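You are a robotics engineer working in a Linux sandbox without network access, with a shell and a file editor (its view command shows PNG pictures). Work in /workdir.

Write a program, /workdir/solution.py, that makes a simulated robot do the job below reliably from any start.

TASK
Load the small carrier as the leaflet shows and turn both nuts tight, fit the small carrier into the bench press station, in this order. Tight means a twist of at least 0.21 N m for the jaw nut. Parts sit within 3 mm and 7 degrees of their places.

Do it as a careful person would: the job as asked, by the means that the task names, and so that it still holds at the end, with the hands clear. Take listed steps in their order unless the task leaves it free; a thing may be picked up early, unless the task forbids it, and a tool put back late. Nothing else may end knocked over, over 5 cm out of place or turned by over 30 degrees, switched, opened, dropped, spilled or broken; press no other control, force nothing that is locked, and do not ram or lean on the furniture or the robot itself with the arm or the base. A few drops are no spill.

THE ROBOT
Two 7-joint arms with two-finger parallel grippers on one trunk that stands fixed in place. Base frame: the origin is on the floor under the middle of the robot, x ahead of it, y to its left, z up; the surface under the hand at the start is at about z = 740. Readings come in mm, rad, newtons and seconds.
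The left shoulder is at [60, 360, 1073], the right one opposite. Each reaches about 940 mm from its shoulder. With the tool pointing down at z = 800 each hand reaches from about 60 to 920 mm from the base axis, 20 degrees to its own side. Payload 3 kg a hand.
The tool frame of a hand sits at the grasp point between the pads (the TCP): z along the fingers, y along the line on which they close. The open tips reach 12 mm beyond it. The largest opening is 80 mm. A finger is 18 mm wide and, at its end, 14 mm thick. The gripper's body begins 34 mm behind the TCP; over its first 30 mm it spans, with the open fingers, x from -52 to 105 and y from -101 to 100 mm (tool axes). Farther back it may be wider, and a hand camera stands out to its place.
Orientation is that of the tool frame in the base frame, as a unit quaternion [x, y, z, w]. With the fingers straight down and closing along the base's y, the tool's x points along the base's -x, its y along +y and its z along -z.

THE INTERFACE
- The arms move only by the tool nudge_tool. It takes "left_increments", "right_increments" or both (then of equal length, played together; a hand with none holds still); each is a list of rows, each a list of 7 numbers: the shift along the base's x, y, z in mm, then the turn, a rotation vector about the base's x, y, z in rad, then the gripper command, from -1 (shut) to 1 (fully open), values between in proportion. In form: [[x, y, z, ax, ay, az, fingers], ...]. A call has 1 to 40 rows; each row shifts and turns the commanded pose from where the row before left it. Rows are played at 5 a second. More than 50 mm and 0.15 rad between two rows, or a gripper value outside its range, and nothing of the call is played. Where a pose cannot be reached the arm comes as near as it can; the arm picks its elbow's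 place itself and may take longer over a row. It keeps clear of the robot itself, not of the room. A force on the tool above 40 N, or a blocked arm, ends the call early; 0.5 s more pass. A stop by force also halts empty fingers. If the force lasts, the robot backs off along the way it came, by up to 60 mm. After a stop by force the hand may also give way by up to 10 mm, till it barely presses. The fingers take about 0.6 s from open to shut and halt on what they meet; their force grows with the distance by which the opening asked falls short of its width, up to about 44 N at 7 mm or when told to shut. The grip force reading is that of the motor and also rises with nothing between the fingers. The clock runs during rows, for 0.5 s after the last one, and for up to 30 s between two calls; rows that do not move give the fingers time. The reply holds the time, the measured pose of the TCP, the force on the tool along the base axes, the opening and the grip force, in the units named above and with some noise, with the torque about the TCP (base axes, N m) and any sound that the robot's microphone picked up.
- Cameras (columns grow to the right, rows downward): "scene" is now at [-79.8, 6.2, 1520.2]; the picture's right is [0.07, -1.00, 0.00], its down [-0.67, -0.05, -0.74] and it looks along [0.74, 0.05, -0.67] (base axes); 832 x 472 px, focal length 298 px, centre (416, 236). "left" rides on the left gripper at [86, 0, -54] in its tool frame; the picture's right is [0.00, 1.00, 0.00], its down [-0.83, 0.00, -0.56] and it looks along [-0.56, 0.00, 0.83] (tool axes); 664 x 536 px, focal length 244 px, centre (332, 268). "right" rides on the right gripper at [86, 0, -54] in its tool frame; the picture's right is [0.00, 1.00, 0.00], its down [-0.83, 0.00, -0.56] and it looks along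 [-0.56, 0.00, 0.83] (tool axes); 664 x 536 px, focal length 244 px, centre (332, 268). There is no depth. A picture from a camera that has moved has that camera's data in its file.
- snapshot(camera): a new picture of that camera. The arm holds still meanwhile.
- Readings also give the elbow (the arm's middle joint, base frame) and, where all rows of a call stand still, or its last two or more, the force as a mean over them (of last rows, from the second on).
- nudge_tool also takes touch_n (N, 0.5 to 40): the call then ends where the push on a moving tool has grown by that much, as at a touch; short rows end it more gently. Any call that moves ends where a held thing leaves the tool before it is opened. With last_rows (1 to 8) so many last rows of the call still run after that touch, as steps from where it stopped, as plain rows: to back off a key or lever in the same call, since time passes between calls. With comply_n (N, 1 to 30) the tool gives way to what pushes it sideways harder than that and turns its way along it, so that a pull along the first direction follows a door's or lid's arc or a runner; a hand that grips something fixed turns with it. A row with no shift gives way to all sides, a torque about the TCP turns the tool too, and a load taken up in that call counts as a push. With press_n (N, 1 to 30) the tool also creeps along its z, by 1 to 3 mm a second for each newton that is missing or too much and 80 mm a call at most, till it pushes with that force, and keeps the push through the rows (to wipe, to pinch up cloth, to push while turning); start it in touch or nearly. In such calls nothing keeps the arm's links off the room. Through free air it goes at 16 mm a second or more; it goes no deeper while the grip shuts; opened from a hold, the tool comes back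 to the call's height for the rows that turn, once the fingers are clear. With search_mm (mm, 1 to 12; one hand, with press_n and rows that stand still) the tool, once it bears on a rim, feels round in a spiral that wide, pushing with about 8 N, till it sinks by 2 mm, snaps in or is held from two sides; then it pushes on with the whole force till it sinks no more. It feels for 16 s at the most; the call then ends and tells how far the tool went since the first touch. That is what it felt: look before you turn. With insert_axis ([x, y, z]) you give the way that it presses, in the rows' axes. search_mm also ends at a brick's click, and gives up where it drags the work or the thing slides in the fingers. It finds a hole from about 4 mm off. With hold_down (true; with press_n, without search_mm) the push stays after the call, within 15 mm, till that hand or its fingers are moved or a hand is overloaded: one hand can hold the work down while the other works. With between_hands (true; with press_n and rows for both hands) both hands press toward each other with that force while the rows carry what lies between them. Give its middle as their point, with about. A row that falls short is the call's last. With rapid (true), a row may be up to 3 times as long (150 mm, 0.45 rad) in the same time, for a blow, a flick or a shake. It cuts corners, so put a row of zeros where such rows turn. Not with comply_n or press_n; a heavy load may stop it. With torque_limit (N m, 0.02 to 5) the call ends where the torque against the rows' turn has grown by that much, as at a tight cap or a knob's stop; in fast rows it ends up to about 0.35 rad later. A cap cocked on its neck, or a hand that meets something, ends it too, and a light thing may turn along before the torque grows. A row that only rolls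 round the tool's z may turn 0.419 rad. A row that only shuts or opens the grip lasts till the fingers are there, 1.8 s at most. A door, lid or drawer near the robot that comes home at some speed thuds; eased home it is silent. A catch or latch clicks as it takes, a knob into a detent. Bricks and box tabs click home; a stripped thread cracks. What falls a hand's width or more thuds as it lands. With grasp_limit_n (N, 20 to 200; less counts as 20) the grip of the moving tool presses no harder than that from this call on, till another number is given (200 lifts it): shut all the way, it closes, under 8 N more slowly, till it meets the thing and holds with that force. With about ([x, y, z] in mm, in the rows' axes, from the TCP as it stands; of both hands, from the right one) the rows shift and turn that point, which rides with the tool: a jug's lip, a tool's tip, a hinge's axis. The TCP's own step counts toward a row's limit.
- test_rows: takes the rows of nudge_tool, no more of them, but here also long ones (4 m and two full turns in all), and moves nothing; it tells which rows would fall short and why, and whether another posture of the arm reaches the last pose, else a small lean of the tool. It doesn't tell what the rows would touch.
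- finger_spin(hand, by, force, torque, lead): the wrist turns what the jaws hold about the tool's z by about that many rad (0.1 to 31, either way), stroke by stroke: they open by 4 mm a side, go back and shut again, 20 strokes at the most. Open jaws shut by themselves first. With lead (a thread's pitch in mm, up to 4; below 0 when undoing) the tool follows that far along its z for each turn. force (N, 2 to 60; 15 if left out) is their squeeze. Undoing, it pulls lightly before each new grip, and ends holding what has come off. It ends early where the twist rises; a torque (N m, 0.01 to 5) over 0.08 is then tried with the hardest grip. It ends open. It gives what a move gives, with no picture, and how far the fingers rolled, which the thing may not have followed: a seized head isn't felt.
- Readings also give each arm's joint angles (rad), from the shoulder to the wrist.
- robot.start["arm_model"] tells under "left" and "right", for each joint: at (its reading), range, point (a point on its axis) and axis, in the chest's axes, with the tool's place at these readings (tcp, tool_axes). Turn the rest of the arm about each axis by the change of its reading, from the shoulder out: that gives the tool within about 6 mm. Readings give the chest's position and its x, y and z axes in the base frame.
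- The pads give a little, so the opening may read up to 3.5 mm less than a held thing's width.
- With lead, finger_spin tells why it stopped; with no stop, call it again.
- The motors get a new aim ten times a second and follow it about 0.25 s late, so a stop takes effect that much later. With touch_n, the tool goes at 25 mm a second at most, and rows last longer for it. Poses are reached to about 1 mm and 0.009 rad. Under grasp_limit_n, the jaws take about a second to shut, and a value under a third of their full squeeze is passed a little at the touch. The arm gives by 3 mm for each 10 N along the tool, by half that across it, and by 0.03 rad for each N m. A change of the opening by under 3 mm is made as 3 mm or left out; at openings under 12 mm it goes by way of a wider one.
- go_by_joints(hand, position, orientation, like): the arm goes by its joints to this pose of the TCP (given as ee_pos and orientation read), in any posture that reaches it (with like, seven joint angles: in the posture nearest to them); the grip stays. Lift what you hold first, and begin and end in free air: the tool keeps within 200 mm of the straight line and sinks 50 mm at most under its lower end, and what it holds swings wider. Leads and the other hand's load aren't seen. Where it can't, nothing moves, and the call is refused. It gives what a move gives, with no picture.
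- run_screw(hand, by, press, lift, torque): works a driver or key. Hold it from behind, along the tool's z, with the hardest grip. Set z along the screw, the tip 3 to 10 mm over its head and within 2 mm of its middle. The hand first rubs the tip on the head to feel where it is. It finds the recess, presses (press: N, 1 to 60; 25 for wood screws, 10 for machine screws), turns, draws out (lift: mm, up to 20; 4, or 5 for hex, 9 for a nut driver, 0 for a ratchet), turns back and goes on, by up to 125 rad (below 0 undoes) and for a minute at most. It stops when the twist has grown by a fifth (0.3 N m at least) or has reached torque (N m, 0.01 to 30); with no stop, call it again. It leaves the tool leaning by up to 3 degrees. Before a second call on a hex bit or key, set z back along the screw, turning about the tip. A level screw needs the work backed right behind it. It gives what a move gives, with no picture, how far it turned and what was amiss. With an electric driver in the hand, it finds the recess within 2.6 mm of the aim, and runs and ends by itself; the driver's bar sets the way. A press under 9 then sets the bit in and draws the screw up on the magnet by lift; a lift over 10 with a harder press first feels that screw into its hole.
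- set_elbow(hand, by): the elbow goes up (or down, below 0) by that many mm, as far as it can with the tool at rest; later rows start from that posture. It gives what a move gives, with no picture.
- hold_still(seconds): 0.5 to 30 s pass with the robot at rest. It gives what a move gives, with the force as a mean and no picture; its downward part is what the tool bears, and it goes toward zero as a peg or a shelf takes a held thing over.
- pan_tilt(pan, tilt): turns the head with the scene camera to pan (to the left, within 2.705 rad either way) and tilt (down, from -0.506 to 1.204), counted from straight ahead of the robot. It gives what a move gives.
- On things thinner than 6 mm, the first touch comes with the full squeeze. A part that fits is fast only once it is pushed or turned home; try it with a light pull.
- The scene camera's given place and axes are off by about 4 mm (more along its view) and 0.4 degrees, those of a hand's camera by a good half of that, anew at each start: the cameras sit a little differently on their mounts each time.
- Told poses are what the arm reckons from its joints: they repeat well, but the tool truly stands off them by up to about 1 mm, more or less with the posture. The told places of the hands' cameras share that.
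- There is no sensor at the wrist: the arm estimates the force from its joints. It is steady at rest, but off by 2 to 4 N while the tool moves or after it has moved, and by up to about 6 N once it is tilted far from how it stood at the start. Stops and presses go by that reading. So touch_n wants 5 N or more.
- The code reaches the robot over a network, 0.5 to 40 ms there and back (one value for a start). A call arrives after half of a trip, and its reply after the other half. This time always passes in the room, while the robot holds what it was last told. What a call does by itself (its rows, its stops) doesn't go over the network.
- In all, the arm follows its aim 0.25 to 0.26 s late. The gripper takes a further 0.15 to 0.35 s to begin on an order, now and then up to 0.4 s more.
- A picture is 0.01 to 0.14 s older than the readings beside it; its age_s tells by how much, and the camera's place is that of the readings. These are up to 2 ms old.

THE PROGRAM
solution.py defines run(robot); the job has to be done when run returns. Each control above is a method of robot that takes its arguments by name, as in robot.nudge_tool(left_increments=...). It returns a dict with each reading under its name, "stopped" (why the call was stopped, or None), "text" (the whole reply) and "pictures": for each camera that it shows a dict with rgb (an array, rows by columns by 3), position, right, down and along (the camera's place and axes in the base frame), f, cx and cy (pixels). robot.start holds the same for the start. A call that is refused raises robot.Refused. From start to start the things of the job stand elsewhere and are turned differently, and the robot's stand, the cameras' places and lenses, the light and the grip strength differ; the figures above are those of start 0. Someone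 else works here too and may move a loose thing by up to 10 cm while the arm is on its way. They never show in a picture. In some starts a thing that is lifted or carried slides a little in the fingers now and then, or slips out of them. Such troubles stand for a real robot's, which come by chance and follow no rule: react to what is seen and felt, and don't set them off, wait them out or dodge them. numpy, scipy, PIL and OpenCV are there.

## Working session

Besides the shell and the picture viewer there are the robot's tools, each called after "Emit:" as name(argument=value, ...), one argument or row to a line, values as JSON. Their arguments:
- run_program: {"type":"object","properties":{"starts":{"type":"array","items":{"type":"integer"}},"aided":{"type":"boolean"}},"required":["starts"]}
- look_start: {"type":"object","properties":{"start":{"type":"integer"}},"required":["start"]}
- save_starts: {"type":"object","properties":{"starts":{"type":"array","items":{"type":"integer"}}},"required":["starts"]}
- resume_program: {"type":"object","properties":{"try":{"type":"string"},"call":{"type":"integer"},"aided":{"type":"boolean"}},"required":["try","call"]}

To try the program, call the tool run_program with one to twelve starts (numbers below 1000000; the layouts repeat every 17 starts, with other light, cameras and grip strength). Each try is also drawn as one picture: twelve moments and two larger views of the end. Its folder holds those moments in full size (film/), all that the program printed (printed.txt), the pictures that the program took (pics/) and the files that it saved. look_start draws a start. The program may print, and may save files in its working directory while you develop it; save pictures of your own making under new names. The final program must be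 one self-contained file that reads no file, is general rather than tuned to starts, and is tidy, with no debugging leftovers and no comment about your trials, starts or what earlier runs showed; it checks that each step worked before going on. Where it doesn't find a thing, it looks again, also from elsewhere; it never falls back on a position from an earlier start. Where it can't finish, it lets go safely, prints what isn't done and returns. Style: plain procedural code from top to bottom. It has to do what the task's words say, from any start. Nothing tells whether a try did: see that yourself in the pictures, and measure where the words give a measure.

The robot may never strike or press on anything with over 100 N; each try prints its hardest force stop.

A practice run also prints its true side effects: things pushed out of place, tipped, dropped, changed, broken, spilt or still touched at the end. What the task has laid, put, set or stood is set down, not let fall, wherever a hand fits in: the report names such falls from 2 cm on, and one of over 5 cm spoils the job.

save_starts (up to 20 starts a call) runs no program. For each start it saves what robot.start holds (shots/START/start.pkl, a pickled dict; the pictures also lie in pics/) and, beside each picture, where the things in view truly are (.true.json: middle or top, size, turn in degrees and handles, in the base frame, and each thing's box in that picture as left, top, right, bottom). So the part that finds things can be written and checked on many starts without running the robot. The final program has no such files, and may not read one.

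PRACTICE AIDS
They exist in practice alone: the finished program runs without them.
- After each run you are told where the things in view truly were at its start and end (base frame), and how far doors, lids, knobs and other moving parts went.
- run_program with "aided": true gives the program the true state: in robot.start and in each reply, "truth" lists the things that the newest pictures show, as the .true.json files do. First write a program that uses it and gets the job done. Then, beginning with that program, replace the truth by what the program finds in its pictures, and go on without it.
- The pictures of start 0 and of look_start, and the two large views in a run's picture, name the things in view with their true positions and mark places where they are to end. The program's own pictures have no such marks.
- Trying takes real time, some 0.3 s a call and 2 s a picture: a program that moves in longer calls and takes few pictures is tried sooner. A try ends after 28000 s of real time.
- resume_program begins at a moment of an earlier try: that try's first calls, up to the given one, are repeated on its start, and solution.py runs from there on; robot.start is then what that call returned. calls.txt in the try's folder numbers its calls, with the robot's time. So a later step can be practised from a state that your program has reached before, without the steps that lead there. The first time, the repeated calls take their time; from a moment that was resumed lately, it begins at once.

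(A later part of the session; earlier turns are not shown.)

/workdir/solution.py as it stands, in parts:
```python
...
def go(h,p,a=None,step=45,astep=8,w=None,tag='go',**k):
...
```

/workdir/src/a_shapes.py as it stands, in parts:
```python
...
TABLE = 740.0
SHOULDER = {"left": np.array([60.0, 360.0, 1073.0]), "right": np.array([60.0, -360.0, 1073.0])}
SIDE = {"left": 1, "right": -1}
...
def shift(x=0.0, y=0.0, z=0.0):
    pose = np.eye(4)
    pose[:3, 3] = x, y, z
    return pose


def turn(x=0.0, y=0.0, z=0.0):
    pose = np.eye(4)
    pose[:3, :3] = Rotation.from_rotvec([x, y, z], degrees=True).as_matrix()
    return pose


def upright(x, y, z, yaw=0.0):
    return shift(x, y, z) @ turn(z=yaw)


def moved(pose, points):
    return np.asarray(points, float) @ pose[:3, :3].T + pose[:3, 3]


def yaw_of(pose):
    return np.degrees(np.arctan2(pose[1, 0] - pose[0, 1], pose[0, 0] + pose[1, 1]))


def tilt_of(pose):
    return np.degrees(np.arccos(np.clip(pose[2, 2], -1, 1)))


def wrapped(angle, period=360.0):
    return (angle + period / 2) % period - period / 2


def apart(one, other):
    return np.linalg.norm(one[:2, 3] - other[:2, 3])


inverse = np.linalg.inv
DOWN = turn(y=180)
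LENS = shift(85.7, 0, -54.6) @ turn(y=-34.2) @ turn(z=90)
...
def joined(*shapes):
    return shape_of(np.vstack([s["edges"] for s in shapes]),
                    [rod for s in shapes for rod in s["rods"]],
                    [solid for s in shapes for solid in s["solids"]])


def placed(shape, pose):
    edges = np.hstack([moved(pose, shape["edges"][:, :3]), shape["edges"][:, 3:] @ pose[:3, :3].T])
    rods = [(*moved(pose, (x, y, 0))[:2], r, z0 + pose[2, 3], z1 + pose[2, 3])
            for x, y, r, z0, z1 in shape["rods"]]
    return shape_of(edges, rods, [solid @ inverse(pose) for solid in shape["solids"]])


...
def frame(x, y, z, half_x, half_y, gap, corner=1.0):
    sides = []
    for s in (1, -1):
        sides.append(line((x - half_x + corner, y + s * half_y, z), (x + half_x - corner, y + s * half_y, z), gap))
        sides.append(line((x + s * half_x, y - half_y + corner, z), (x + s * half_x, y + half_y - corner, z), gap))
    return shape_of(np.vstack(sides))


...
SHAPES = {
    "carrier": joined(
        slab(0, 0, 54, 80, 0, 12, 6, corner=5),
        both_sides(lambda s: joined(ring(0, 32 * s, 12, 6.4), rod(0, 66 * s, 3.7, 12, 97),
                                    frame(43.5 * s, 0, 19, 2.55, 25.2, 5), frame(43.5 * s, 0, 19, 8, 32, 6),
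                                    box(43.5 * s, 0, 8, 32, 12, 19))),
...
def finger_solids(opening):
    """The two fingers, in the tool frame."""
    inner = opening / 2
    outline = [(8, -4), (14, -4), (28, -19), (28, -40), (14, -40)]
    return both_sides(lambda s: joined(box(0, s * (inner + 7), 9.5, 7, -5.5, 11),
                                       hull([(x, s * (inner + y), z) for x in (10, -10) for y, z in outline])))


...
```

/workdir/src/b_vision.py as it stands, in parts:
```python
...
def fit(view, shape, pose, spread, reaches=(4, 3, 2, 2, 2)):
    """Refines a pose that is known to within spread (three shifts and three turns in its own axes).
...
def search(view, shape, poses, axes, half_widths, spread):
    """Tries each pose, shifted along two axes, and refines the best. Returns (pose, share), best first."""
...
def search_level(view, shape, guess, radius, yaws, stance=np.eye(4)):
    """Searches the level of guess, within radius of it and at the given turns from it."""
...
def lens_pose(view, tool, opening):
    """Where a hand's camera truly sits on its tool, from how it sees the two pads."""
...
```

```bash
cd /workdir && cat > src/c_motion.py <<'EOF'


# ---------------------------------------------------------------- arms

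rig = {"opening": {}, "lens": {}}
TRAVEL_HEIGHT = 900.0


def reading(hand, name):
    return rig["readings"][f"{hand}_{name}"]


def tool_pose(hand):
    pose = shift(*reading(hand, "ee_pos"))
    pose[:3, :3] = Rotation.from_quat(reading(hand, "orientation")).as_matrix()
    return pose


def bearing(hand, pose):
    x, y, _ = pose[:3, 3] - SHOULDER[hand]
    return np.degrees(np.arctan2(y, x))


def middle_yaw(hand, pose):
    """The tool's yaw at which the wrist is in the middle of its range."""
    return bearing(hand, pose) - 45 * SIDE[hand]


def coordinates(hand, pose):
    """A tool pose as place, lean and yaw, with the yaw counted within the wrist's range."""
    yaw, middle = yaw_of(pose @ DOWN), middle_yaw(hand, pose)
    lean = Rotation.from_matrix((pose @ DOWN @ turn(z=-yaw))[:3, :3]).as_rotvec(degrees=True)
    return np.array([*pose[:3, 3], *lean[:2], middle + wrapped(yaw - middle)])


def pose_from(x, y, z, lean_x, lean_y, yaw):
    return shift(x, y, z) @ turn(lean_x, lean_y) @ turn(z=yaw) @ DOWN


def spare_reach(hand, pose):
    """How much farther the arm could stretch with the tool at this pose."""
    to_shoulder = SHOULDER[hand] - moved(pose, (0, 0, -207))
    along = to_shoulder @ pose[:3, 2]
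    return 719 - np.hypot(np.linalg.norm(to_shoulder - along * pose[:3, 2]) - 88, along)


def within_reach(hand, pose):
    """The pose, leaned toward the shoulder as far as is needed and raised so that no finger dips."""
    outward = turn(z=bearing(hand, pose))
    for lean in np.arange(0, 30, 0.5):
        leaned = outward @ turn(y=-lean) @ outward.T @ pose
        leaned[:3, 3] = pose[:3, 3] + (0, 0, 0.7 * lean)
        if spare_reach(hand, leaned) > 3:
            return leaned
    raise RuntimeError(f"a place is out of the {hand} hand's reach")


def play(hand, steps, **options):
    """Plays rows of shifts and turns. Returns whether they ran to their end."""
    rows = [[*map(float, step), rig["opening"][hand] / 40 - 1] for step in steps]
    for first in range(0, len(rows), 40):
        rig["readings"] = rig["robot"].nudge_tool(**{f"{hand}_increments": rows[first:first + 40]}, **options)
        if rig["readings"]["stopped"]:
            return False
    return True


def move(hand, *poses, step=45.0, swing=8.0, **options):
    """Takes the tool through poses, by at most step mm and swing degrees a row."""
    last, steps = tool_pose(hand), []
    for pose in poses:
        start = coordinates(hand, last)
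        way = coordinates(hand, pose) - start
        count = int(max(np.linalg.norm(way[:3]) / step, np.linalg.norm(way[3:]) / swing)) + 1
        for k in range(1, count + 1):
            now = pose_from(*(start + way * k / count))
            steps.append([*(now - last)[:3, 3], *Rotation.from_matrix(now[:3, :3] @ last[:3, :3].T).as_rotvec()])
            last = now
    return play(hand, steps, **options)


def rise(hand, by, step=10.0):
    return move(hand, shift(z=by) @ tool_pose(hand), step=step)


def settle(hand, pose):
    for _ in range(3):
        error = coordinates(hand, pose) - coordinates(hand, tool_pose(hand))
        if np.linalg.norm(error[:2]) < 0.35 and abs(error[2]) < 1 and np.linalg.norm(error[3:]) < 0.5:
            return
        move(hand, pose, step=15)


def travel(hand, pose, opening=None):
    """Goes to a pose by way of a height that clears everything on the bench."""
    if opening is not None:
        rig["opening"][hand] = opening
    here = tool_pose(hand)
    if apart(here, pose) < 15 and abs(wrapped(yaw_of(here @ DOWN) - yaw_of(pose @ DOWN))) < 15:
        return move(hand, pose, step=20)
    over = [shift(z=TRAVEL_HEIGHT - end[2, 3]) @ end for end in (here, pose)]
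    return move(hand, *[top for top, end in zip(over, (here, pose)) if end[2, 3] < TRAVEL_HEIGHT], pose, step=35)


def park(hand):
    travel(hand, pose_from(480, 360 * SIDE[hand], 1000, 0, 0, 0), 80)


def grip(hand, opening, **options):
    rig["opening"][hand] = opening
    play(hand, np.zeros((2, 6)), **options)


def holding(hand, width):
    return rig["opening"][hand] == 0 and abs(reading(hand, "grip_width") - width) < 3


def pause(seconds=0.5):
    rig["readings"] = rig["robot"].hold_still(seconds=seconds)


def look(hand):
    """A view from a hand's camera. The first one with open fingers also calibrates it."""
    pause()
    picture = rig["robot"].snapshot(camera=hand)["pictures"][hand]
    opening = reading(hand, "grip_width")
    told = Rotation.from_matrix(np.stack([picture[axis] for axis in ("right", "down", "along")], 1))
    tool = shift(*reading(hand, "ee_pos"))
    tool[:3, :3] = told.as_matrix() @ LENS[:3, :3].T
    view = {"rgb": np.asarray(picture["rgb"], np.float32), "f": picture["f"], "tool": tool,
            "centre": np.array([picture["cx"], picture["cy"]]),
            "solids": placed(finger_solids(opening), tool)["solids"]}
    if hand not in rig["lens"] and opening > 75:
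        lens, share = lens_pose(view, tool, opening)
        if share > 0.8:
            rig["lens"][hand] = lens
    view["camera"] = tool @ rig["lens"].get(hand, LENS)
    return view


def behind(view, *things):
    """The view, with things (shape, pose) added to what may hide something."""
    return dict(view, solids=view["solids"] + [solid for thing in things for solid in placed(*thing)["solids"]])
EOF
cat > src/d_task.py <<'EOF'


# ---------------------------------------------------------------- the job's things
# A part is gripped across its own x, with the camera on the side of its y.
# grip: the TCP over the part's bottom; width and opening: the fingers on it and clear of it;
# entry: how far over its seat it first meets the stack; rest: how far over it the hand lets go.

PARTS = {
    "dowel": dict(grip=(0, 0, 24), width=11, opening=30, entry=9, rest=0, round=True),
    "pad": dict(grip=(0, 5, 13.5), width=51, opening=70, entry=17, rest=5.5, round=False),
    "side plate": dict(grip=(0, 0, 43), width=4.6, opening=22, entry=16, rest=0, round=False),
    "head": dict(grip=(0, 0, 50), width=45.5, opening=66, entry=29, rest=0, round=False),
    "jaw": dict(grip=(0, 0, 13), width=35.5, opening=54, entry=24, rest=0, round=False),
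    "nut": dict(grip=(0, 0, 15), width=29, opening=48, entry=7, rest=0, round=True),
    "guide": dict(grip=(0, 0, 43), width=11, opening=28, entry=24, rest=0, round=True),
    "drift": dict(grip=(0, 0, 31), width=15, opening=32, entry=13, rest=0, round=True),
}
BOARDS = {"left": "head board", "right": "jaw board"}

# The leaflet's order: name, kind, hand, place on that hand's board, seat in the carrier (x, y, z, yaw).
STACK = [
    ("left dowel", "dowel", "left", (-105, 30, 4), (0, 32, 3, 20)),
    ("right dowel", "dowel", "left", (-105, 75, 4), (0, -32, 3, 160)),
    ("nylon pad", "pad", "left", (60, -62, 14), (0, 0, 12, 0)),
    ("far side plate", "side plate", "left", (-45, -50, 4), (43.5, 0, 3, 0)),
    ("near side plate", "side plate", "left", (-45, 50, 4), (-43.5, 0, 3, 0)),
    ("finned head", "head", "left", (60, 62, 14), (0, 0, 20, 0)),
    ("clamp jaw", "jaw", "right", (62, 0, 18), (0, 0, 74, 180)),
    ("left nut", "nut", "right", (-5.5, -40, 18), (0, 66, 91, 180)),
    ("right nut", "nut", "right", (-5.5, 40, 18), (0, -66, 91, 180)),
]
TOOLS = [
    ("left guide", "guide", "right", (-65, 66, 4), (0, 18, 60, 180)),
    ("right guide", "guide", "right", (-65, 22, 4), (0, -18, 60, 180)),
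    ("left drift", "drift", "right", (-65, -22, 5), (0, 18, 87, 180)),
    ("right drift", "drift", "right", (-65, -66, 5), (0, -18, 87, 180)),
]
NUTS = ["left nut", "right nut"]
JAW_TOP = 84.0
PITCH = 1.25
BED = 30.0

ACROSS = turn(z=-90) @ DOWN
BY_BLOCK = shift(-66, 0, 25) @ DOWN
BY_BAR = shift(-107, 0, 24.5) @ turn(y=-20) @ DOWN
BY_CAP = shift(-151, 0, 28) @ turn(y=-30) @ DOWN
BY_JAW = shift(0, 0, 87.5) @ ACROSS
ON_BED_EDGE = shift(-73.5, 0, BED) @ turn(y=-10.2) @ shift(-30.5, 0, 0)

bench = {}
loaded = {}


def stack(without=None):
    """The shape of the carrier with what has been loaded."""
    return joined(SHAPES["carrier"],
                  *[placed(SHAPES[kind], seat) for name, (kind, seat) in loaded.items() if name != without])


# ---------------------------------------------------------------- finding things

def overviews(hand, guess):
    """Views from above of the surroundings of a pose, each from another place."""
    for aside_x, aside_y in ((0, 0), (-70, 80), (-70, -80), (-130, 0)):
        x, y = min(guess[0, 3] - 30, 690) + aside_x, guess[1, 3] + aside_y
        travel(hand, within_reach(hand, pose_from(x, y, 975, 0, 14, 0)), 80 if rig["opening"][hand] else None)
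        yield look(hand)


def find(hand, name, shape, guess, radius, least):
    """Finds something large that stands level within radius of guess."""
    for view in overviews(hand, guess):
        pose, share = search_level(view, shape, guess, radius, range(-44, 45, 4))[0]
        if share > least:
            pose[2, 3] = guess[2, 3]
            return pose
    raise RuntimeError(f"the {name} was not found")


def find_carrier(hand):
    bench["carrier"] = find(hand, "carrier", stack(), bench["carrier"], 150, 0.55)


def follow_carrier(view, without=None):
    """Brings the carrier's pose up to date from a close view. Returns whether it was seen."""
    pose, share = search_level(view, stack(without), bench["carrier"], 6, (-2, 0, 2))[0]
    if share > 0.5:
        bench["carrier"] = upright(*pose[:2, 3], TABLE, yaw_of(pose))
    return share > 0.5


def over_carrier(hand, place, opening):
    """Takes the open hand to a place given in the carrier's axes, and makes sure that the carrier is there."""
    for _ in range(5):
        before = bench["carrier"]
        travel(hand, within_reach(hand, before @ place), opening)
        view = look(hand)
        if not follow_carrier(view):
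            find_carrier(hand)
        elif apart(before @ place, bench["carrier"] @ place) < 4:
            settle(hand, within_reach(hand, bench["carrier"] @ place))
            return view
    raise RuntimeError("the carrier can't be seen clearly")


def survey():
    for hand, name, x, y, least in (("right", "jaw board", 720, -180, 0.85), ("left", "head board", 720, 360, 0.75),
                                    ("left", "press", 940, 90, 0.75), ("left", "carrier", 720, 90, 0.6)):
        bench[name] = find(hand, name, SHAPES[name], upright(x, y, TABLE), 150, least)
        if hand == "right":
            park(hand)


def find_part(hand, name, kind, guess):
    """Finds a part that is not where it was expected."""
    board = (SHAPES[BOARDS[hand]], bench[BOARDS[hand]])
    yaws = [0] if PARTS[kind]["round"] else range(-88, 89, 8)
    for view in overviews(hand, guess):
        pose, share = search_level(behind(view, board), SHAPES[kind], guess, 120, yaws)[0]
        if share > 0.62:
            return upright(*pose[:2, 3], guess[2, 3], yaw_of(pose))
    raise RuntimeError(f"the {name} was not found")


def over_part(hand, name, kind, pose):
    """Takes the open hand over a part and returns the part's pose as seen from there."""
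    part = PARTS[kind]
    for _ in range(6):
        travel(hand, within_reach(hand, shift(z=32) @ pose @ shift(*part["grip"]) @ ACROSS), part["opening"])
        view = behind(look(hand), (SHAPES[BOARDS[hand]], bench[BOARDS[hand]]))
        seen, share = search_level(view, SHAPES[kind], pose, 14, [0] if part["round"] else range(-9, 10, 3))[0]
        seen = upright(*seen[:2, 3], pose[2, 3], yaw_of(pose if part["round"] else seen))
        if share < 0.55:
            pose = find_part(hand, name, kind, pose)
        elif apart(seen, pose) > 5:
            pose = seen
        else:
            return seen
    raise RuntimeError(f"the {name} can't be seen clearly")


# ---------------------------------------------------------------- loading

def draw_closer(hand, jaw):
    """Hooks both fingers behind a jaw that lies too far off to be gripped, and draws it 30 mm closer."""
    outward = jaw if abs(wrapped(yaw_of(jaw) - bearing(hand, jaw))) < 90 else jaw @ turn(z=180)
    hook = outward @ shift(31, 0, 17) @ turn(y=-35) @ turn(z=180) @ DOWN
    travel(hand, shift(z=30) @ hook, 44)
    settle(hand, shift(z=30) @ hook)
    if not move(hand, hook, step=6, touch_n=7):
        rise(hand, 1.5)
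    move(hand, shift(*-36 * outward[:3, 0]) @ tool_pose(hand), step=5, touch_n=15)
    move(hand, shift(*5 * outward[:3, 0]) @ tool_pose(hand), shift(z=40) @ hook, step=12)
    return shift(*-30 * outward[:3, 0]) @ jaw


def as_held(tool, pose):
    """A part's pose in the tool frame once the fingers have centred and squared it."""
    seen = inverse(tool) @ pose
    pitch = np.degrees(np.arctan2(-seen[0, 2], -seen[2, 2]))
    return shift(seen[0, 3], 0, seen[2, 3]) @ turn(y=pitch) @ inverse(ACROSS)


def pick(hand, name, kind, pose):
    """Takes up a part. Returns where it stood and its pose in the tool frame."""
    part = PARTS[kind]
    for _ in range(5):
        pose = over_part(hand, name, kind, pose)
        grasp = within_reach(hand, pose @ shift(*part["grip"]) @ ACROSS)
        if kind == "jaw" and tilt_of(grasp @ DOWN) > 3:
            pose = draw_closer(hand, pose)
            continue
        settle(hand, shift(z=32) @ grasp)
        move(hand, grasp, step=10, touch_n=8)
        if tool_pose(hand)[2, 3] < grasp[2, 3] + 3:
            grip(hand, 0)
            if holding(hand, part["width"]):
                held = as_held(tool_pose(hand), pose)
                rise(hand, 25)
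                return pose, held
            grip(hand, part["opening"])
        rise(hand, 35)
    raise RuntimeError(f"the {name} could not be gripped")


def seen_in_hand(view, kind, held):
    """A held part's pose in the tool frame, in case it has slid."""
    pose, share = fit(view, SHAPES[kind], view["tool"] @ held, (0.2, 0.8, 0.8, 1.5, 0.2, 0.2))
    return inverse(view["tool"]) @ pose if share > 0.5 else held


def line_up(hand, kind, seat, held):
    """Holds a part just over its seat, true to it by sight. Returns its pose in the tool frame, or None if lost."""
    part = PARTS[kind]
    for _ in range(5):
        before = bench["carrier"] @ shift(z=part["entry"] + 10) @ seat @ inverse(held)
        travel(hand, before)
        if not holding(hand, part["width"]):
            return None
        view = look(hand)
        held = seen_in_hand(behind(view, (stack(), bench["carrier"])), kind, held)
        if not follow_carrier(behind(view, (SHAPES[kind], view["tool"] @ held))):
            find_carrier(hand)
            continue
        hover = bench["carrier"] @ shift(z=part["entry"] + 10) @ seat @ inverse(held)
        if apart(hover, before) < 4:
            settle(hand, hover)
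            return held
    raise RuntimeError("the carrier can't be seen clearly")


def insert(hand, kind, seat, held):
    """Lowers a lined-up part onto its seat. Returns whether it got there."""
    target = bench["carrier"] @ shift(z=PARTS[kind]["rest"]) @ seat @ inverse(held)
    move(hand, shift(z=target[2, 3] - 2 - tool_pose(hand)[2, 3]) @ tool_pose(hand), step=3, touch_n=7)
    if tool_pose(hand)[2, 3] > target[2, 3] + 2:
        play(hand, np.zeros((12, 6)), press_n=9)
    return tool_pose(hand)[2, 3] < target[2, 3] + 2.5


def load(name, kind, hand, place, seat):
    part, seat = PARTS[kind], upright(*seat)
    pose = bench[BOARDS[hand]] @ upright(*place, yaw_of(seat))
    pose, held = pick(hand, name, kind, pose)
    for _ in range(4):
        held = line_up(hand, kind, seat, held)
        if held is None:
            raise RuntimeError(f"the {name} slipped out of the fingers")
        if insert(hand, kind, seat, held):
            break
        rise(hand, part["entry"] + 10)
    else:
        raise RuntimeError(f"the {name} would not go into its seat")
    if part["rest"]:
        rise(hand, 1.5)
    grip(hand, part["width"] + 11)
    rise(hand, 30)
    view = behind(look(hand), (stack(), bench["carrier"]))
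    pose, share = fit(view, SHAPES[kind], bench["carrier"] @ seat, (1, 1, 3, 2, 2, 1))
    loaded[name] = (kind, seat)


# ---------------------------------------------------------------- the carrier on the bench

def take_hold(grasp, width, opening, above=40):
    """Grips the carrier with the left hand."""
    for _ in range(3):
        over_carrier("left", shift(z=above) @ grasp, opening)
        target = within_reach("left", bench["carrier"] @ grasp)
        move("left", target, step=10, touch_n=8)
        if tool_pose("left")[2, 3] < target[2, 3] + 3:
            grip("left", 0)
            if holding("left", width):
                return
            grip("left", opening)
        rise("left", above)
    raise RuntimeError("the carrier could not be gripped")


def bring_to_work_place():
    """Sets the carrier square before the press, where both hands can work on it."""
    place = bench["press"] @ shift(-320)
    for _ in range(4):
        if apart(bench["carrier"], place) < 15 and abs(wrapped(yaw_of(bench["carrier"]) - yaw_of(place))) < 6:
            return
        grasp, width = (BY_BAR, 27.5) if "finned head" in loaded else (BY_BLOCK, 31.5)
        take_hold(grasp, width, 56)
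        goal = place @ inverse(bench["carrier"]) @ tool_pose("left")
        rise("left", 6, step=3)
        move("left", shift(z=6) @ goal, step=12, swing=3)
        move("left", goal, step=3, touch_n=12)
        grip("left", 56)
        bench["carrier"] = place
        over_carrier("left", shift(z=60) @ grasp, 56)
    raise RuntimeError("the carrier could not be brought before the press")


# ---------------------------------------------------------------- nuts

def roll(angle, swing, lead=0.0, **options):
    """Turns the right tool about the vertical, following a thread of that lead."""
    count = int(abs(angle) / swing) + 1
    return play("right", [[0, 0, lead * angle / 360 / count, 0, 0, np.radians(angle / count)]] * count, **options)


def around_nut(name):
    """Puts the open fingers round a nut, with the wrist wound back. Returns the nut's gap to the jaw."""
    def grasp():
        centre = bench["carrier"] @ loaded[name][1] @ shift(*PARTS["nut"]["grip"])
        return pose_from(*centre[:3, 3], 0, 0, middle_yaw("right", centre) + 150)

    if apart(tool_pose("right"), grasp()) > 5:
        over_carrier("right", inverse(bench["carrier"]) @ shift(z=30) @ grasp(), PARTS["nut"]["opening"])
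        move("right", grasp(), step=10, touch_n=8)
    else:
        roll((coordinates("right", grasp()) - coordinates("right", tool_pose("right")))[5], 23)
    view = look("right")
    if not follow_carrier(view, without=name):
        raise RuntimeError("the carrier can't be seen clearly")
    seat = loaded[name][1]
    pose, share = search(behind(view, (stack(without=name), bench["carrier"])), SHAPES["nut"], [bench["carrier"] @ seat],
                         [(0, 0, 1), (0, 0, 0)], (4, 0), (0.4, 0.4, 3, 0.1, 0.1, 0.1))[0]
    if share < 0.5:
        raise RuntimeError(f"the {name} is not on its stud")
    loaded[name] = ("nut", upright(*seat[:2, 3], max(pose[2, 3] - TABLE, JAW_TOP)))
    settle("right", grasp())
    return pose[2, 3] - TABLE - JAW_TOP


def run_down(name):
    """Runs a nut down to just over the jaw; any farther, and one nut alone would tip the jaw."""
    for _ in range(12):
        gap = around_nut(name)
        if gap < 1.3:
            return
        angle = min(300, (gap - 0.8) / PITCH * 360)
        grip("right", 0, grasp_limit_n=34)
        roll(-angle, 23, PITCH)
        grip("right", PARTS["nut"]["opening"])
        loaded[name] = ("nut", shift(z=-angle / 360 * PITCH) @ loaded[name][1])
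    raise RuntimeError(f"the {name} does not run down")


def tighten(name):
    for _ in range(5):
        gap = around_nut(name)
        grip("right", 0, grasp_limit_n=34)
        free = roll(-270, 8, PITCH, torque_limit=0.28)
        twists = []
        if not free:
            for _ in range(5):
                roll(-4, 4)
                twists.append(reading("right", "ft_torque")[2])
        grip("right", PARTS["nut"]["opening"])
        if not free and np.mean(twists) > 0.25:
            return
    raise RuntimeError(f"the {name} does not get tight")


def tighten_nuts():
    park("right")
    bring_to_work_place()
    take_hold(BY_CAP, 39.5, 60)
    for name in NUTS:
        run_down(name)
    for name in NUTS[::-1] + NUTS:
        tighten(name)
    grip("right", PARTS["nut"]["opening"], grasp_limit_n=200)
    rise("right", 60, step=20)
    grip("left", 60)
    rise("left", 50)
    park("left")


# ---------------------------------------------------------------- the press

def carry_to_press():
    """Lifts the carrier by its jaw and sets its nose on the edge of the press's bed."""
    over_carrier("left", shift(z=25) @ BY_JAW, 52)
    if not move("left", shift(z=-3) @ bench["carrier"] @ BY_JAW, step=4, touch_n=6):
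        rise("left", 1.5)
    grip("left", 0)
    if not holding("left", PARTS["jaw"]["width"]):
        raise RuntimeError("the carrier could not be gripped")
    grasp = inverse(bench["carrier"]) @ tool_pose("left")
    rest = bench["press"] @ ON_BED_EDGE
    rise("left", 15, step=3)
    move("left", bench["press"] @ shift(-240, 0, 15) @ grasp, shift(-60, 0, 7) @ rest @ grasp, shift(z=7) @ rest @ grasp,
         step=8, swing=1.5)
    move("left", shift(z=-3) @ rest @ grasp, step=2, touch_n=12)
    grip("left", 52)
    move("left", tool_pose("left") @ shift(z=-55), step=12)
    bench["carrier"] = rest


def seen_at_press():
    """Looks at the carrier and the press together, and returns the carrier's pose in the press's axes."""
    travel("left", bench["press"] @ shift(-235, 0, 190) @ turn(y=-5) @ DOWN, 80)
    view = look("left")
    poses = [bench["carrier"] @ turn(z=yaw) for yaw in (-4, -2, 0, 2, 4)]
    pose, share = search(view, stack(), poses, bench["press"][:3, :2].T, (12, 12), (4, 4, 0.7, 0.2, 0.5, 3))[0]
    if share < 0.5:
        raise RuntimeError("the carrier can't be seen clearly")
    press, share = fit(behind(view, (stack(), pose)), SHAPES["press"], bench["press"], (2, 2, 0.7, 0.1, 0.1, 0.3))
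    bench["carrier"] = pose
    if share > 0.6:
        bench["press"] = upright(*press[:2, 3], TABLE, yaw_of(press))
    return inverse(bench["press"]) @ pose


def push_home():
    """Takes the carrier by its handle, levels it and slides it to the stop."""
    target = bench["carrier"] @ BY_BAR
    travel("left", shift(-15, 0, 45) @ target, 52)
    settle("left", shift(-15, 0, 45) @ target)
    move("left", target, step=8, touch_n=8)
    grip("left", 0)
    if not holding("left", 27.5):
        raise RuntimeError("the carrier's handle could not be gripped")
    start = (inverse(bench["press"]) @ bench["carrier"])[0, 3]
    move("left", bench["press"] @ shift(start, 0, BED + 1.5) @ BY_BAR, step=3, swing=1)
    move("left", bench["press"] @ shift(7, 0, BED + 1) @ BY_BAR, step=5, touch_n=15)
    stop = (inverse(bench["press"]) @ tool_pose("left") @ inverse(BY_BAR))[0, 3]
    settle("left", bench["press"] @ shift(stop - 2, 0, BED) @ BY_BAR)
    grip("left", 52)
    move("left", shift(-25, 0, 60) @ tool_pose("left"), step=12)
    bench["carrier"] = bench["press"] @ shift(z=BED)


def fit_into_press():
    park("right")
    carry_to_press()
    seen_at_press()
    push_home()
    seen_at_press()


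# ---------------------------------------------------------------- the job

def run(robot):
    rig.update(robot=robot, readings=robot.start, opening={"left": 80, "right": 80})
    survey()
    bring_to_work_place()
    for step in STACK:
        if step[0] == "clamp jaw":
            park("left")
        load(*step)
    tighten_nuts()
    for step in TOOLS:
        load(*step)
    fit_into_press()
    park("left")
EOF
cat > src/z_debug.py <<'EOF'


# ---- development hooks
import pickle as _pk, traceback as _tb, sys as _sys
np.set_printoptions(precision=1, suppress=True, linewidth=200)
_D = {"log": [], "truth": [], "depth": 0, "n": 0, "calls": 0}
_TN = {"dowel": "carrier dowel", "side plate": "side plate", "pad": "nylon pad", "head": "finned head", "jaw": "clamp jaw",
       "guide": "short guide", "drift": "guide drift", "nut": "jaw nut"}


def _p(pose):
    return "(%.1f %.1f %.1f y%.1f t%.1f)" % (*pose[:3, 3], yaw_of(pose), tilt_of(pose))


def _say(*a):
    print("%6.1f c%d" % (rig["readings"]["t"], _D["calls"]), *a)


def _true(kind, pose):
    name = _TN.get(kind, "small carrier")
    L = [t for t in _D["truth"] if t["name"] == name]
    if not L:
        return ""
    at = moved(pose, (-49.5, 0, 49)) if name == "small carrier" else pose[:3, 3]
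    t = min(L, key=lambda t: np.linalg.norm(t["centre"][:2] - at[:2]))
    return "| true-est %s z %s yaw %s tilt %s" % (t["centre"][:2] - at[:2], t["foot_top_z"], t["yaw"] + 90, t["tilt"])


def _kind(shape):
    return next((k for k, s in SHAPES.items() if s is shape), "stack")


class _Robot:
    def __init__(s, r):
        s.r, s.start, s.Refused = r, r.start, r.Refused

    def __getattr__(s, name):
        def call(**k):
            out = getattr(s.r, name)(**k)
            _D["calls"] += 1
            if name == "snapshot":
                _D["truth"] = out.get("truth", [])
            elif name == "nudge_tool":
                h = "left" if "left_increments" in k else "right"
                opts = {a: b for a, b in k.items() if "incre" not in a}
                extra = [l for l in out["text"].split("\n") if l and not l.startswith(("left_", "right_", "t:", "chest", "head pan", "truth", "stopped"))]
                if out["stopped"] or opts or extra or (len(k[h + "_increments"]) == 2 and not np.any(np.array(k[h + "_increments"])[:, :6])) or _sys._getframe(2).f_code.co_name == "roll":
                    print("%6.1f c%d" % (out["t"], _D["calls"]), "  ", h[0], _sys._getframe(3).f_code.co_name, opts, np.array(out[h + "_ee_pos"]), "F", out[h + "_ft_force"], "Tz", out[h + "_ft_torque"][2],
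                          "w", out[h + "_grip_width"], out[h + "_gripper_force"], "STOP " + out["stopped"][:90] if out["stopped"] else "", [e[:110] for e in extra] or "")
            return out
        return call


def _wrap(name):
    inner = globals()[name]

    def outer(view, shape, *a, **k):
        _D["depth"] += 1
        try:
            out = inner(view, shape, *a, **k)
        finally:
            _D["depth"] -= 1
        if _D["depth"] == 0 and _sys._getframe(1).f_code.co_name != "lens_pose":
            pose, share = out if name == "fit" else out[0]
            kind = _kind(shape)
            _say("  #%d" % _D["calls"], _sys._getframe(1).f_code.co_name, kind, _p(pose), "share %.2f" % share,
                 _true(kind, pose) if kind in _TN or kind in ("stack", "carrier") else "")
            _D["log"].append(dict(call=_D["calls"], by=_sys._getframe(1).f_code.co_name, kind=kind, pose=pose, share=share, args=a, loaded=dict(loaded), bench=dict(bench),
                                  view={k: v for k, v in view.items() if k not in ("rgb", "maps", "solids")}, truth=_D["truth"], r={k: v for k, v in rig["readings"].items() if k not in ("pictures", "text", "truth")}))
        return out
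    globals()[name] = outer


for _n in ("fit", "search", "search_level"):
    _wrap(_n)


def _announce(name):
    inner = globals()[name]

    def outer(*a, **k):
        _say("==", name, *[x for x in a[:2] if isinstance(x, str)])
        _D.setdefault("states", {})[_D["calls"]] = (name, a, dict(bench), dict(loaded), dict(rig["lens"]), dict(rig["opening"]))
        return inner(*a, **k)
    globals()[name] = outer


for _n in ("load", "bring_to_work_place", "tighten_nuts", "run_down", "tighten", "carry_to_press", "push_home", "draw_closer", "find_part", "find_carrier", "fit_into_press"):
    _announce(_n)
_run = run


def run(robot):
    try:
        _run(_Robot(robot))
        _say("RETURNED")
    except Exception:
        _tb.print_exc(limit=-3, file=_sys.stdout)
        for c in ("left", "right", "scene"):
            robot.snapshot(camera=c)
    finally:
        _pk.dump((_D["log"], _D.get("states")), open("log.pkl", "wb"))
EOF
cat > mk.sh <<'EOF'
#!/bin/sh
cd /workdir
if [ "$1" = final ]; then cat src/a_shapes.py src/b_vision.py src/c_motion.py src/d_task.py > solution.py
else cat src/a_shapes.py src/b_vision.py src/c_motion.py src/d_task.py src/z_debug.py $1 > solution.py; fi
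python -m py_compile solution.py && wc -l solution.py
EOF
chmod +x mk.sh; ./mk.sh; python - <<'EOF'
exec(open('/workdir/solution.py').read())
p=upright(700,300,750,20);tool=shift(1,0.5,0)@p@shift(0,5,24)@ACROSS
print(inverse(tool)@p, as_held(tool,p),sep='\n')
tool=p@shift(0,0,24)@turn(x=7)@ACROSS
print((inverse(tool)@p).round(2).tolist(), as_held(tool,p).round(2).tolist(),sep='\n')
for h,q in (('left',upright(960,90,740)@ON_BED_EDGE@BY_JAW),('left',upright(967,90,770)@BY_BAR),('left',upright(790,90,740,30)@BY_BLOCK),('right',upright(873,-209,758,-22)@shift(31, 0, 17) @ turn(y=-35) @ turn(z=180) @ DOWN),('right',upright(868,-174,758,-9)@shift(31, 0, 17) @ turn(y=-35) @ turn(z=180) @ DOWN),('right',pose_from(640,156,839,0,0,0)),('left',pose_from(690,90,975,0,14,0)),('left',upright(960,90,740)@shift(-235, 0, 190) @ turn(y=-5) @ DOWN)):
    print(coordinates(h,q),spare_reach(h,q))
EOF
```

```text
1022 solution.py
[[-0.   1.  -0.  -5.1]
 [ 1.   0.   0.  -1.1]
 [ 0.  -0.  -1.  24. ]
 [ 0.   0.   0.   1. ]]
[[-0.   1.  -0.  -5.1]
 [ 1.   0.   0.   0. ]
 [ 0.  -0.  -1.  24. ]
 [ 0.   0.   0.   1. ]]
[[-0.0, 0.99, 0.12, -2.92], [1.0, 0.0, 0.0, 0.0], [0.0, 0.12, -0.99, 23.82], [0.0, 0.0, 0.0, 1.0]]
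[[-0.0, 0.99, 0.12, -2.92], [1.0, 0.0, 0.0, 0.0], [-0.0, 0.12, -0.99, 23.82], [0.0, 0.0, 0.0, 1.0]]
[841.   90.  850.7  -0.  -10.2 -90. ] 13.20354032449734
[860.   90.  794.5   0.  -20.    0. ] 15.794433326040917
[732.8  57.  765.    0.   -0.   30. ] 61.27901956209848
[ 901.7 -220.6  775.   -13.1  -32.5  158. ] 22.544629315154793
[ 898.6 -178.8  775.    -5.5  -34.6  171. ] 23.836378830912167
[640. 156. 839.   0.  -0.   0.] 30.16142830613296
[690.  90. 975.   0.  14.   0.] 61.51546921364445
[725.  90. 930.   0.  -5.   0.] 103.11248699192049
```

Emit:
run_program(
  starts=[1,2,8],
  aided=true,
)

```text
start 1: the program ran to its end; ended at 603 s after 440 calls; force stops 0; side effects: sc carrier is still touched; picture: runs/017_start1/film.png
truly, at the start (base frame, mm): small carrier middle [653.0, 122.0, 789.0], turned -89.0 degrees; carrier dowel middle [652.0, 483.0, 757.0], turned -105.0 degrees; side plate middle [703.0, 444.0, 767.0], turned -105.0 degrees; carrier dowel middle [640.0, 440.0, 757.0], turned -105.0 degrees; side plate middle [678.0, 347.0, 767.0], turned -105.0 degrees; nylon pad middle [777.0, 309.0, 758.0], turned -105.0 degrees; finned head middle [808.0, 429.0, 781.0], turned -105.0 degrees; clamp jaw middle [769.0, -145.0, 763.0], turned -107.0 degrees; short guide middle [667.0, -44.0, 764.0], turned -107.0 degrees; guide drift middle [641.0, -128.0, 761.0], turned -107.0 degrees; short guide middle [654.0, -86.0, 764.0], turned -107.0 degrees; guide drift middle [628.0, -170.0, 761.0], turned -107.0 degrees; jaw nut middle [717.0, -87.0, 765.0], turned -107.0 degrees; jaw nut middle [693.0, -163.0, 765.0], turned -107.0 degrees; bench press station top [910.0, 90.0, 770.0], turned -90.0 degrees; jaw board middle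 [710.0, -127.0, 752.0], turned -107.0 degrees
truly, at the end (base frame, mm): small carrier middle [591.0, 90.0, 789.0], turned -90.0 degrees; side plate middle [597.0, 90.0, 766.0], turned -89.0 degrees; side plate middle [684.0, 91.0, 766.0], turned -90.0 degrees; finned head middle [640.0, 90.0, 787.0], turned -90.0 degrees; clamp jaw middle [641.0, 90.0, 819.0], turned -90.0 degrees; short guide middle [667.0, -44.0, 764.0], turned -107.0 degrees; guide drift middle [641.0, -128.0, 761.0], turned -107.0 degrees; short guide middle [654.0, -86.0, 764.0], turned -107.0 degrees; guide drift middle [628.0, -170.0, 761.0], turned -107.0 degrees; jaw nut middle [641.0, 24.0, 831.0], turned 128.0 degrees; jaw nut middle [640.0, 157.0, 831.0], turned -90.0 degrees; jaw board middle [710.0, -127.0, 752.0], turned -107.0 degrees; head board middle [734.0, 384.0, 747.0], turned -105.0 degrees
ut the tool's z of: [5.585, -0.873]"]
 590.7 c425    r tighten {} [641.3  24.8 839.1] F [0.5, 1.5, -0.1] Tz 0.04 w 28.6 33.7  ["right joints allow a turn about the tool's z of: [5.585, -1.047]"]
 592.1 c426    r tighten {} [641.3  24.8 839.1] F [0.2, 1.4, -0.1] Tz 0.01 w 47.6 0.1  ["right joints allow a turn about the tool's z of: [5.585, -1.047]"]
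 592.8 c427    r around_nut {} [640.7  25.  838.2] F [-0.3, 0.4, -0.6] Tz -0.06 w 47.6 0.0  ["right joints allow a turn about the tool's z of: [5.934, -0.698]"]
 593.8 c429   #429 follow_carrier stack (640.9 90.6 739.9 y0.3 t0.2) share 0.79 | true-est [-0.5 -0.2] z [740.0, 838.0] yaw 0.0 tilt 0
 593.8 c429   #429 around_nut nut (642.0 25.6 824.4 y0.3 t0.1) share 0.75 | true-est [-1.  -0.6] z [824.0, 839.0] yaw 218.0 tilt 0
 596.1 c430    r tighten {'grasp_limit_n': 34} [641.2  24.7 838.5] F [-0.5, -0.1, 0.0] Tz 0.01 w 28.7 32.8  ["right joints allow a turn about the tool's z of: [5.934, -0.698]"]
 596.9 c431    r tighten {'torque_limit': 0.28} [641.4  24.7 838.2] F [0.5, 0.5, 0.5] Tz -0.16 w 28.8 33.7 STOP stopped in row 2 (right hand): the torque grew by the amount asked; the commanded pose is  ["right joints allow a turn about the tool's z of: [5.934, -0.698]"]
 597.8 c432    r tighten {} [641.4  24.7 838.2] F [1.2, 0.3, 0.4] Tz 0.32 w 29.0 34.0  ["right joints allow a turn about the tool's z of: [5.76, -0.698]"]
 598.7 c433    r tighten {} [641.3  24.6 838.2] F [0.6, 0.5, 0.3] Tz 0.24 w 29.2 34.3  ["right joints allow a turn about the tool's z of: [5.76, -0.873]"]
 599.7 c434    r tighten {} [641.4  24.6 838.2] F [0.5, 0.1, 0.0] Tz 0.11 w 29.2 34.4  ["right joints allow a turn about the tool's z of: [5.585, -0.873]"]
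 600.6 c435    r tighten {} [641.5  24.7 838.1] F [0.3, -0.1, -0.4] Tz 0.18 w 29.2 34.2  ["right joints allow a turn about the tool's z of: [5.585, -0.873]"]
 601.5 c436    r tighten {} [641.6  24.7 838.1] F [-0.5, 0.9, -0.4] Tz 0.0 w 28.8 33.9  ["right joints allow a turn about the tool's z of: [5.585, -1.047]"]
 602.9 c437    r tighten {} [641.6  24.7 838.1] F [-0.6, 1.0, -0.5] Tz -0.09 w 47.8 0.0  ["right joints allow a turn about the tool's z of: [5.585, -1.047]"]
Traceback (most recent call last):
  File "solution.py", line 835, in tighten_nuts
    tighten(name)
    ~~~~~~~^^^^^^
  File "solution.py", line 1004, in outer
    return inner(*a, **k)
  File "solution.py", line 825, in tighten
    raise RuntimeError(f"the {name} does not get tight")
RuntimeError: the right nut does not get tight

start 2: the program ran to its end; ended at 617 s after 465 calls; force stops 0; side effects: sc carrier is still touched; picture: runs/017_start2/film.png
truly, at the start (base frame, mm): small carrier middle [682.0, 93.0, 789.0], turned -90.0 degrees; carrier dowel middle [610.0, 397.0, 757.0], turned -85.0 degrees; side plate middle [672.0, 377.0, 767.0], turned -85.0 degrees; carrier dowel middle [613.0, 352.0, 757.0], turned -85.0 degrees; side plate middle [680.0, 277.0, 767.0], turned -85.0 degrees; nylon pad middle [785.0, 274.0, 758.0], turned -85.0 degrees; finned head middle [775.0, 397.0, 781.0], turned -85.0 degrees; clamp jaw middle [708.0, -104.0, 763.0], turned -88.0 degrees; short guide middle [579.0, -43.0, 764.0], turned -88.0 degrees; guide drift middle [582.0, -131.0, 761.0], turned -88.0 degrees; short guide middle [581.0, -87.0, 764.0], turned -88.0 degrees; guide drift middle [584.0, -175.0, 761.0], turned -88.0 degrees; jaw nut middle [640.0, -67.0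, 765.0], turned -88.0 degrees; jaw nut middle [643.0, -147.0, 765.0], turned -88.0 degrees; bench press station top [910.0, 90.0, 770.0], turned -90.0 degrees; jaw board middle [647.0, -107.0, 752.0], turned -88.0 degrees
truly, at the end (base frame, mm): small carrier middle [591.0, 89.0, 789.0], turned -91.0 degrees; side plate middle [597.0, 88.0, 766.0], turned -91.0 degrees; side plate middle [684.0, 88.0, 766.0], turned -91.0 degrees; nylon pad middle [641.0, 88.0, 756.0], turned -91.0 degrees; finned head middle [641.0, 87.0, 787.0], turned -91.0 degrees; clamp jaw middle [642.0, 88.0, 819.0], turned -91.0 degrees; short guide middle [579.0, -43.0, 764.0], turned -88.0 degrees; guide drift middle [582.0, -131.0, 761.0], turned -88.0 degrees; short guide middle [581.0, -87.0, 764.0], turned -88.0 degrees; guide drift middle [584.0, -175.0, 761.0], turned -88.0 degrees; jaw nut middle [640.0, 22.0, 831.0], turned 129.0 degrees; jaw nut middle [642.0, 154.0, 831.0], turned -91.0 degrees; head board middle [720.0, 331.0, 747.0], turned -85.0 degrees; jaw board middle [647.0, -107.0, 752.0], turned -88.0 degrees
e tool's z of: [5.585, -0.524]"]
 605.8 c451   #451 follow_carrier stack (640.7 88.3 739.4 y-1.0 t0.2) share 0.84 | true-est [-0.4 -0.1] z [740.0, 838.0] yaw -1.0 tilt 0
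 605.8 c451   #451 around_nut nut (641.4 153.8 823.4 y-1.0 t0.1) share 0.78 | true-est [0.6 0.2] z [824.0, 839.0] yaw -1.0 tilt 0
 606.8 c452    r settle {} [641.7 154.6 838.8] F [0.0, 0.7, 0.7] Tz -0.08 w 48.0 0.1  ["right joints allow a turn about the tool's z of: [5.585, -0.524]"]
 607.6 c453    r settle {} [641.7 153.4 839.8] F [-0.3, 0.3, 0.3] Tz -0.08 w 48.0 0.0  ["right joints allow a turn about the tool's z of: [5.585, -0.524]"]
 608.3 c454    r settle {} [642.6 154.3 838.7] F [-0.9, 1.1, 0.3] Tz -0.04 w 48.0 0.0  ["right joints allow a turn about the tool's z of: [5.585, -0.524]"]
 609.8 c455    r tighten {'grasp_limit_n': 34} [642.1 154.6 838.7] F [-0.7, 1.2, -0.3] Tz -0.04 w 29.1 31.2  ["right joints allow a turn about the tool's z of: [5.585, -0.524]"]
 611.0 c456    r tighten {'torque_limit': 0.28} [642.4 154.7 838.9] F [-0.8, 0.2, -0.6] Tz -0.11 w 28.5 29.4 STOP stopped in row 3 (right hand): the torque grew by the amount asked; the commanded pose is  ["right joints allow a turn about the tool's z of: [5.411, -0.698]"]
 611.9 c457    r tighten {} [642.4 154.7 839. ] F [0.5, -2.0, -0.7] Tz 0.32 w 28.8 29.7  ["right joints allow a turn about the tool's z of: [5.411, -0.698]"]
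 612.8 c458    r tighten {} [642.5 154.6 839. ] F [-0.6, -3.3, 0.0] Tz 0.21 w 28.8 30.2  ["right joints allow a turn about the tool's z of: [5.236, -0.873]"]
 613.7 c459    r tighten {} [642.5 154.6 839.1] F [-1.1, 0.1, 0.1] Tz -0.02 w 29.1 30.8  ["right joints allow a turn about the tool's z of: [5.236, -0.873]"]
 614.6 c460    r tighten {} [642.5 154.5 839.1] F [-0.5, -0.3, 0.6] Tz 0.03 w 29.1 31.0  ["right joints allow a turn about the tool's z of: [5.236, -1.047]"]
 615.6 c461    r tighten {} [642.6 154.5 839.1] F [-0.6, -0.4, 0.1] Tz 0.15 w 28.8 30.6  ["right joints allow a turn about the tool's z of: [5.061, -1.047]"]
 616.9 c462    r tighten {} [642.6 154.5 839.1] F [-1.2, -0.4, 0.1] Tz -0.03 w 48.0 0.0  ["right joints allow a turn about the tool's z of: [5.061, -1.047]"]
Traceback (most recent call last):
  File "solution.py", line 835, in tighten_nuts
    tighten(name)
    ~~~~~~~^^^^^^
  File "solution.py", line 1004, in outer
    return inner(*a, **k)
  File "solution.py", line 825, in tighten
    raise RuntimeError(f"the {name} does not get tight")
RuntimeError: the left nut does not get tight

start 8: the program ran to its end; ended at 292 s after 218 calls; force stops 0; side effects: sc jaw is still touched; picture: runs/017_start8/film.png
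truly, at the start (base frame, mm): small carrier middle [677.0, 41.0, 789.0], turned -93.0 degrees; carrier dowel middle [615.0, 440.0, 757.0], turned -73.0 degrees; side plate middle [679.0, 433.0, 767.0], turned -73.0 degrees; carrier dowel middle [628.0, 397.0, 757.0], turned -73.0 degrees; side plate middle [708.0, 337.0, 767.0], turned -73.0 degrees; nylon pad middle [812.0, 356.0, 758.0], turned -73.0 degrees; finned head middle [776.0, 475.0, 781.0], turned -73.0 degrees; clamp jaw middle [873.0, -209.0, 763.0], turned -112.0 degrees; short guide middle [779.0, -101.0, 764.0], turned -112.0 degrees; guide drift middle [746.0, -183.0, 761.0], turned -112.0 degrees; short guide middle [763.0, -142.0, 764.0], turned -112.0 degrees; guide drift middle [730.0, -224.0, 761.0], turned -112.0 degrees; jaw nut middle [825.0, -147.0, 765.0], turned -112.0 degrees; jaw nut middle [796.0, -222.0, 765.0], turned -112.0 degrees; bench press station top [910.0, 90.0, 770.0], turned -90.0 degrees; head board middle [737.0, 398.0, 747.0], turned -73.0 degrees
truly, at the end (base frame, mm): small carrier middle [591.0, 90.0, 789.0], turned -90.0 degrees; side plate middle [598.0, 90.0, 766.0], turned -90.0 degrees; side plate middle [684.0, 90.0, 766.0], turned -91.0 degrees; nylon pad middle [641.0, 90.0, 756.0], turned -91.0 degrees; finned head middle [642.0, 89.0, 787.0], turned -89.0 degrees; clamp jaw middle [641.0, 90.0, 853.0], turned -90.0 degrees; guide drift middle [746.0, -183.0, 761.0], turned -112.0 degrees; guide drift middle [730.0, -224.0, 761.0], turned -112.0 degrees; jaw nut middle [825.0, -147.0, 765.0], turned -112.0 degrees; jaw nut middle [796.0, -222.0, 765.0], turned -112.0 degrees; head board middle [737.0, 398.0, 747.0], turned -73.0 degrees; jaw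 board middle [815.0, -186.0, 752.0], turned -112.0 degrees
 (641.1 89.5 740.2 y-0.1 t0.1) share 0.74 | true-est [-0.7  0.4] z [740.0, 838.0] yaw 0.0 tilt 0
 276.4 c204    r insert {'touch_n': 7} [641.2  88.9 844.5] F [-1.0, 0.7, 0.0] Tz 0.08 w 35.9 37.1 STOP stopped in row 8 (right hand): the force on the tool changed by as much as was asked; the  ["right joints allow a turn about the tool's z of: [3.316, -3.142]"]
 279.3 c205    r load {'press_n': 9} [641.3  89.1 830.7] F [-1.5, -0.2, 8.3] Tz 0.2 w 35.9 37.3  ["right joints allow a turn about the tool's z of: [3.316, -3.142]"]
 280.6 c206    r rise {} [641.1  88.3 861.4] F [-0.6, 0.4, -1.5] Tz -0.04 w 35.9 36.6  ["right joints allow a turn about the tool's z of: [3.142, -3.142]"]
 281.3 c207    r travel {} [640.8  89.5 862.2] F [-0.5, -0.4, -0.6] Tz -0.19 w 35.9 37.2  ["right joints allow a turn about the tool's z of: [3.142, -3.142]"]
 282.3 c209   #209 seen_in_hand jaw (640.9 90.2 848.9 y179.8 t1.6) share 0.42 | true-est [0.1 0.8] z [841.0, 865.0] yaw 0.0 tilt 5
 282.3 c209   #209 follow_carrier stack (641.2 89.7 740.3 y-0.3 t0.0) share 0.70 | true-est [-0.7  0.1] z [740.0, 838.0] yaw 0.0 tilt 0
 283.2 c210    r settle {} [641.9  89.  862.6] F [0.0, 0.5, -1.1] Tz 0.08 w 35.9 37.5  ["right joints allow a turn about the tool's z of: [3.316, -3.142]"]
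 284.0 c211    r settle {} [641.4  88.5 861.1] F [-0.5, 0.1, -0.5] Tz -0.06 w 35.9 36.5  ["right joints allow a turn about the tool's z of: [3.142, -3.142]"]
 284.7 c212    r settle {} [641.2  88.9 862. ] F [-0.7, 0.0, -0.7] Tz -0.12 w 35.9 36.6  ["right joints allow a turn about the tool's z of: [3.142, -3.142]"]
 287.8 c213    r insert {'touch_n': 7} [641.1  88.9 830.8] F [-0.7, 0.7, 2.5] Tz 0.07 w 35.9 36.6 STOP stopped in row 13 (right hand): the force on the tool changed by as much as was asked; the ["right joints allow a turn about the tool's z of: [3.316, -3.142]"]
 290.7 c214    r load {'press_n': 9} [641.2  89.  830.6] F [-1.6, -0.2, 7.6] Tz 0.07 w 35.9 37.4  ["right joints allow a turn about the tool's z of: [3.316, -3.142]"]
 292.0 c215    r rise {} [641.1  89.  861.7] F [-1.5, 0.1, -0.5] Tz -0.03 w 35.9 37.3  ["right joints allow a turn about the tool's z of: [3.142, -3.142]"]
Traceback (most recent call last):
  File "solution.py", line 915, in run
    load(*step)
    ~~~~^^^^^^^
  File "solution.py", line 1004, in outer
    return inner(*a, **k)
  File "solution.py", line 721, in load
    raise RuntimeError(f"the {name} would not go into its seat")
RuntimeError: the clamp jaw would not go into its seat
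```

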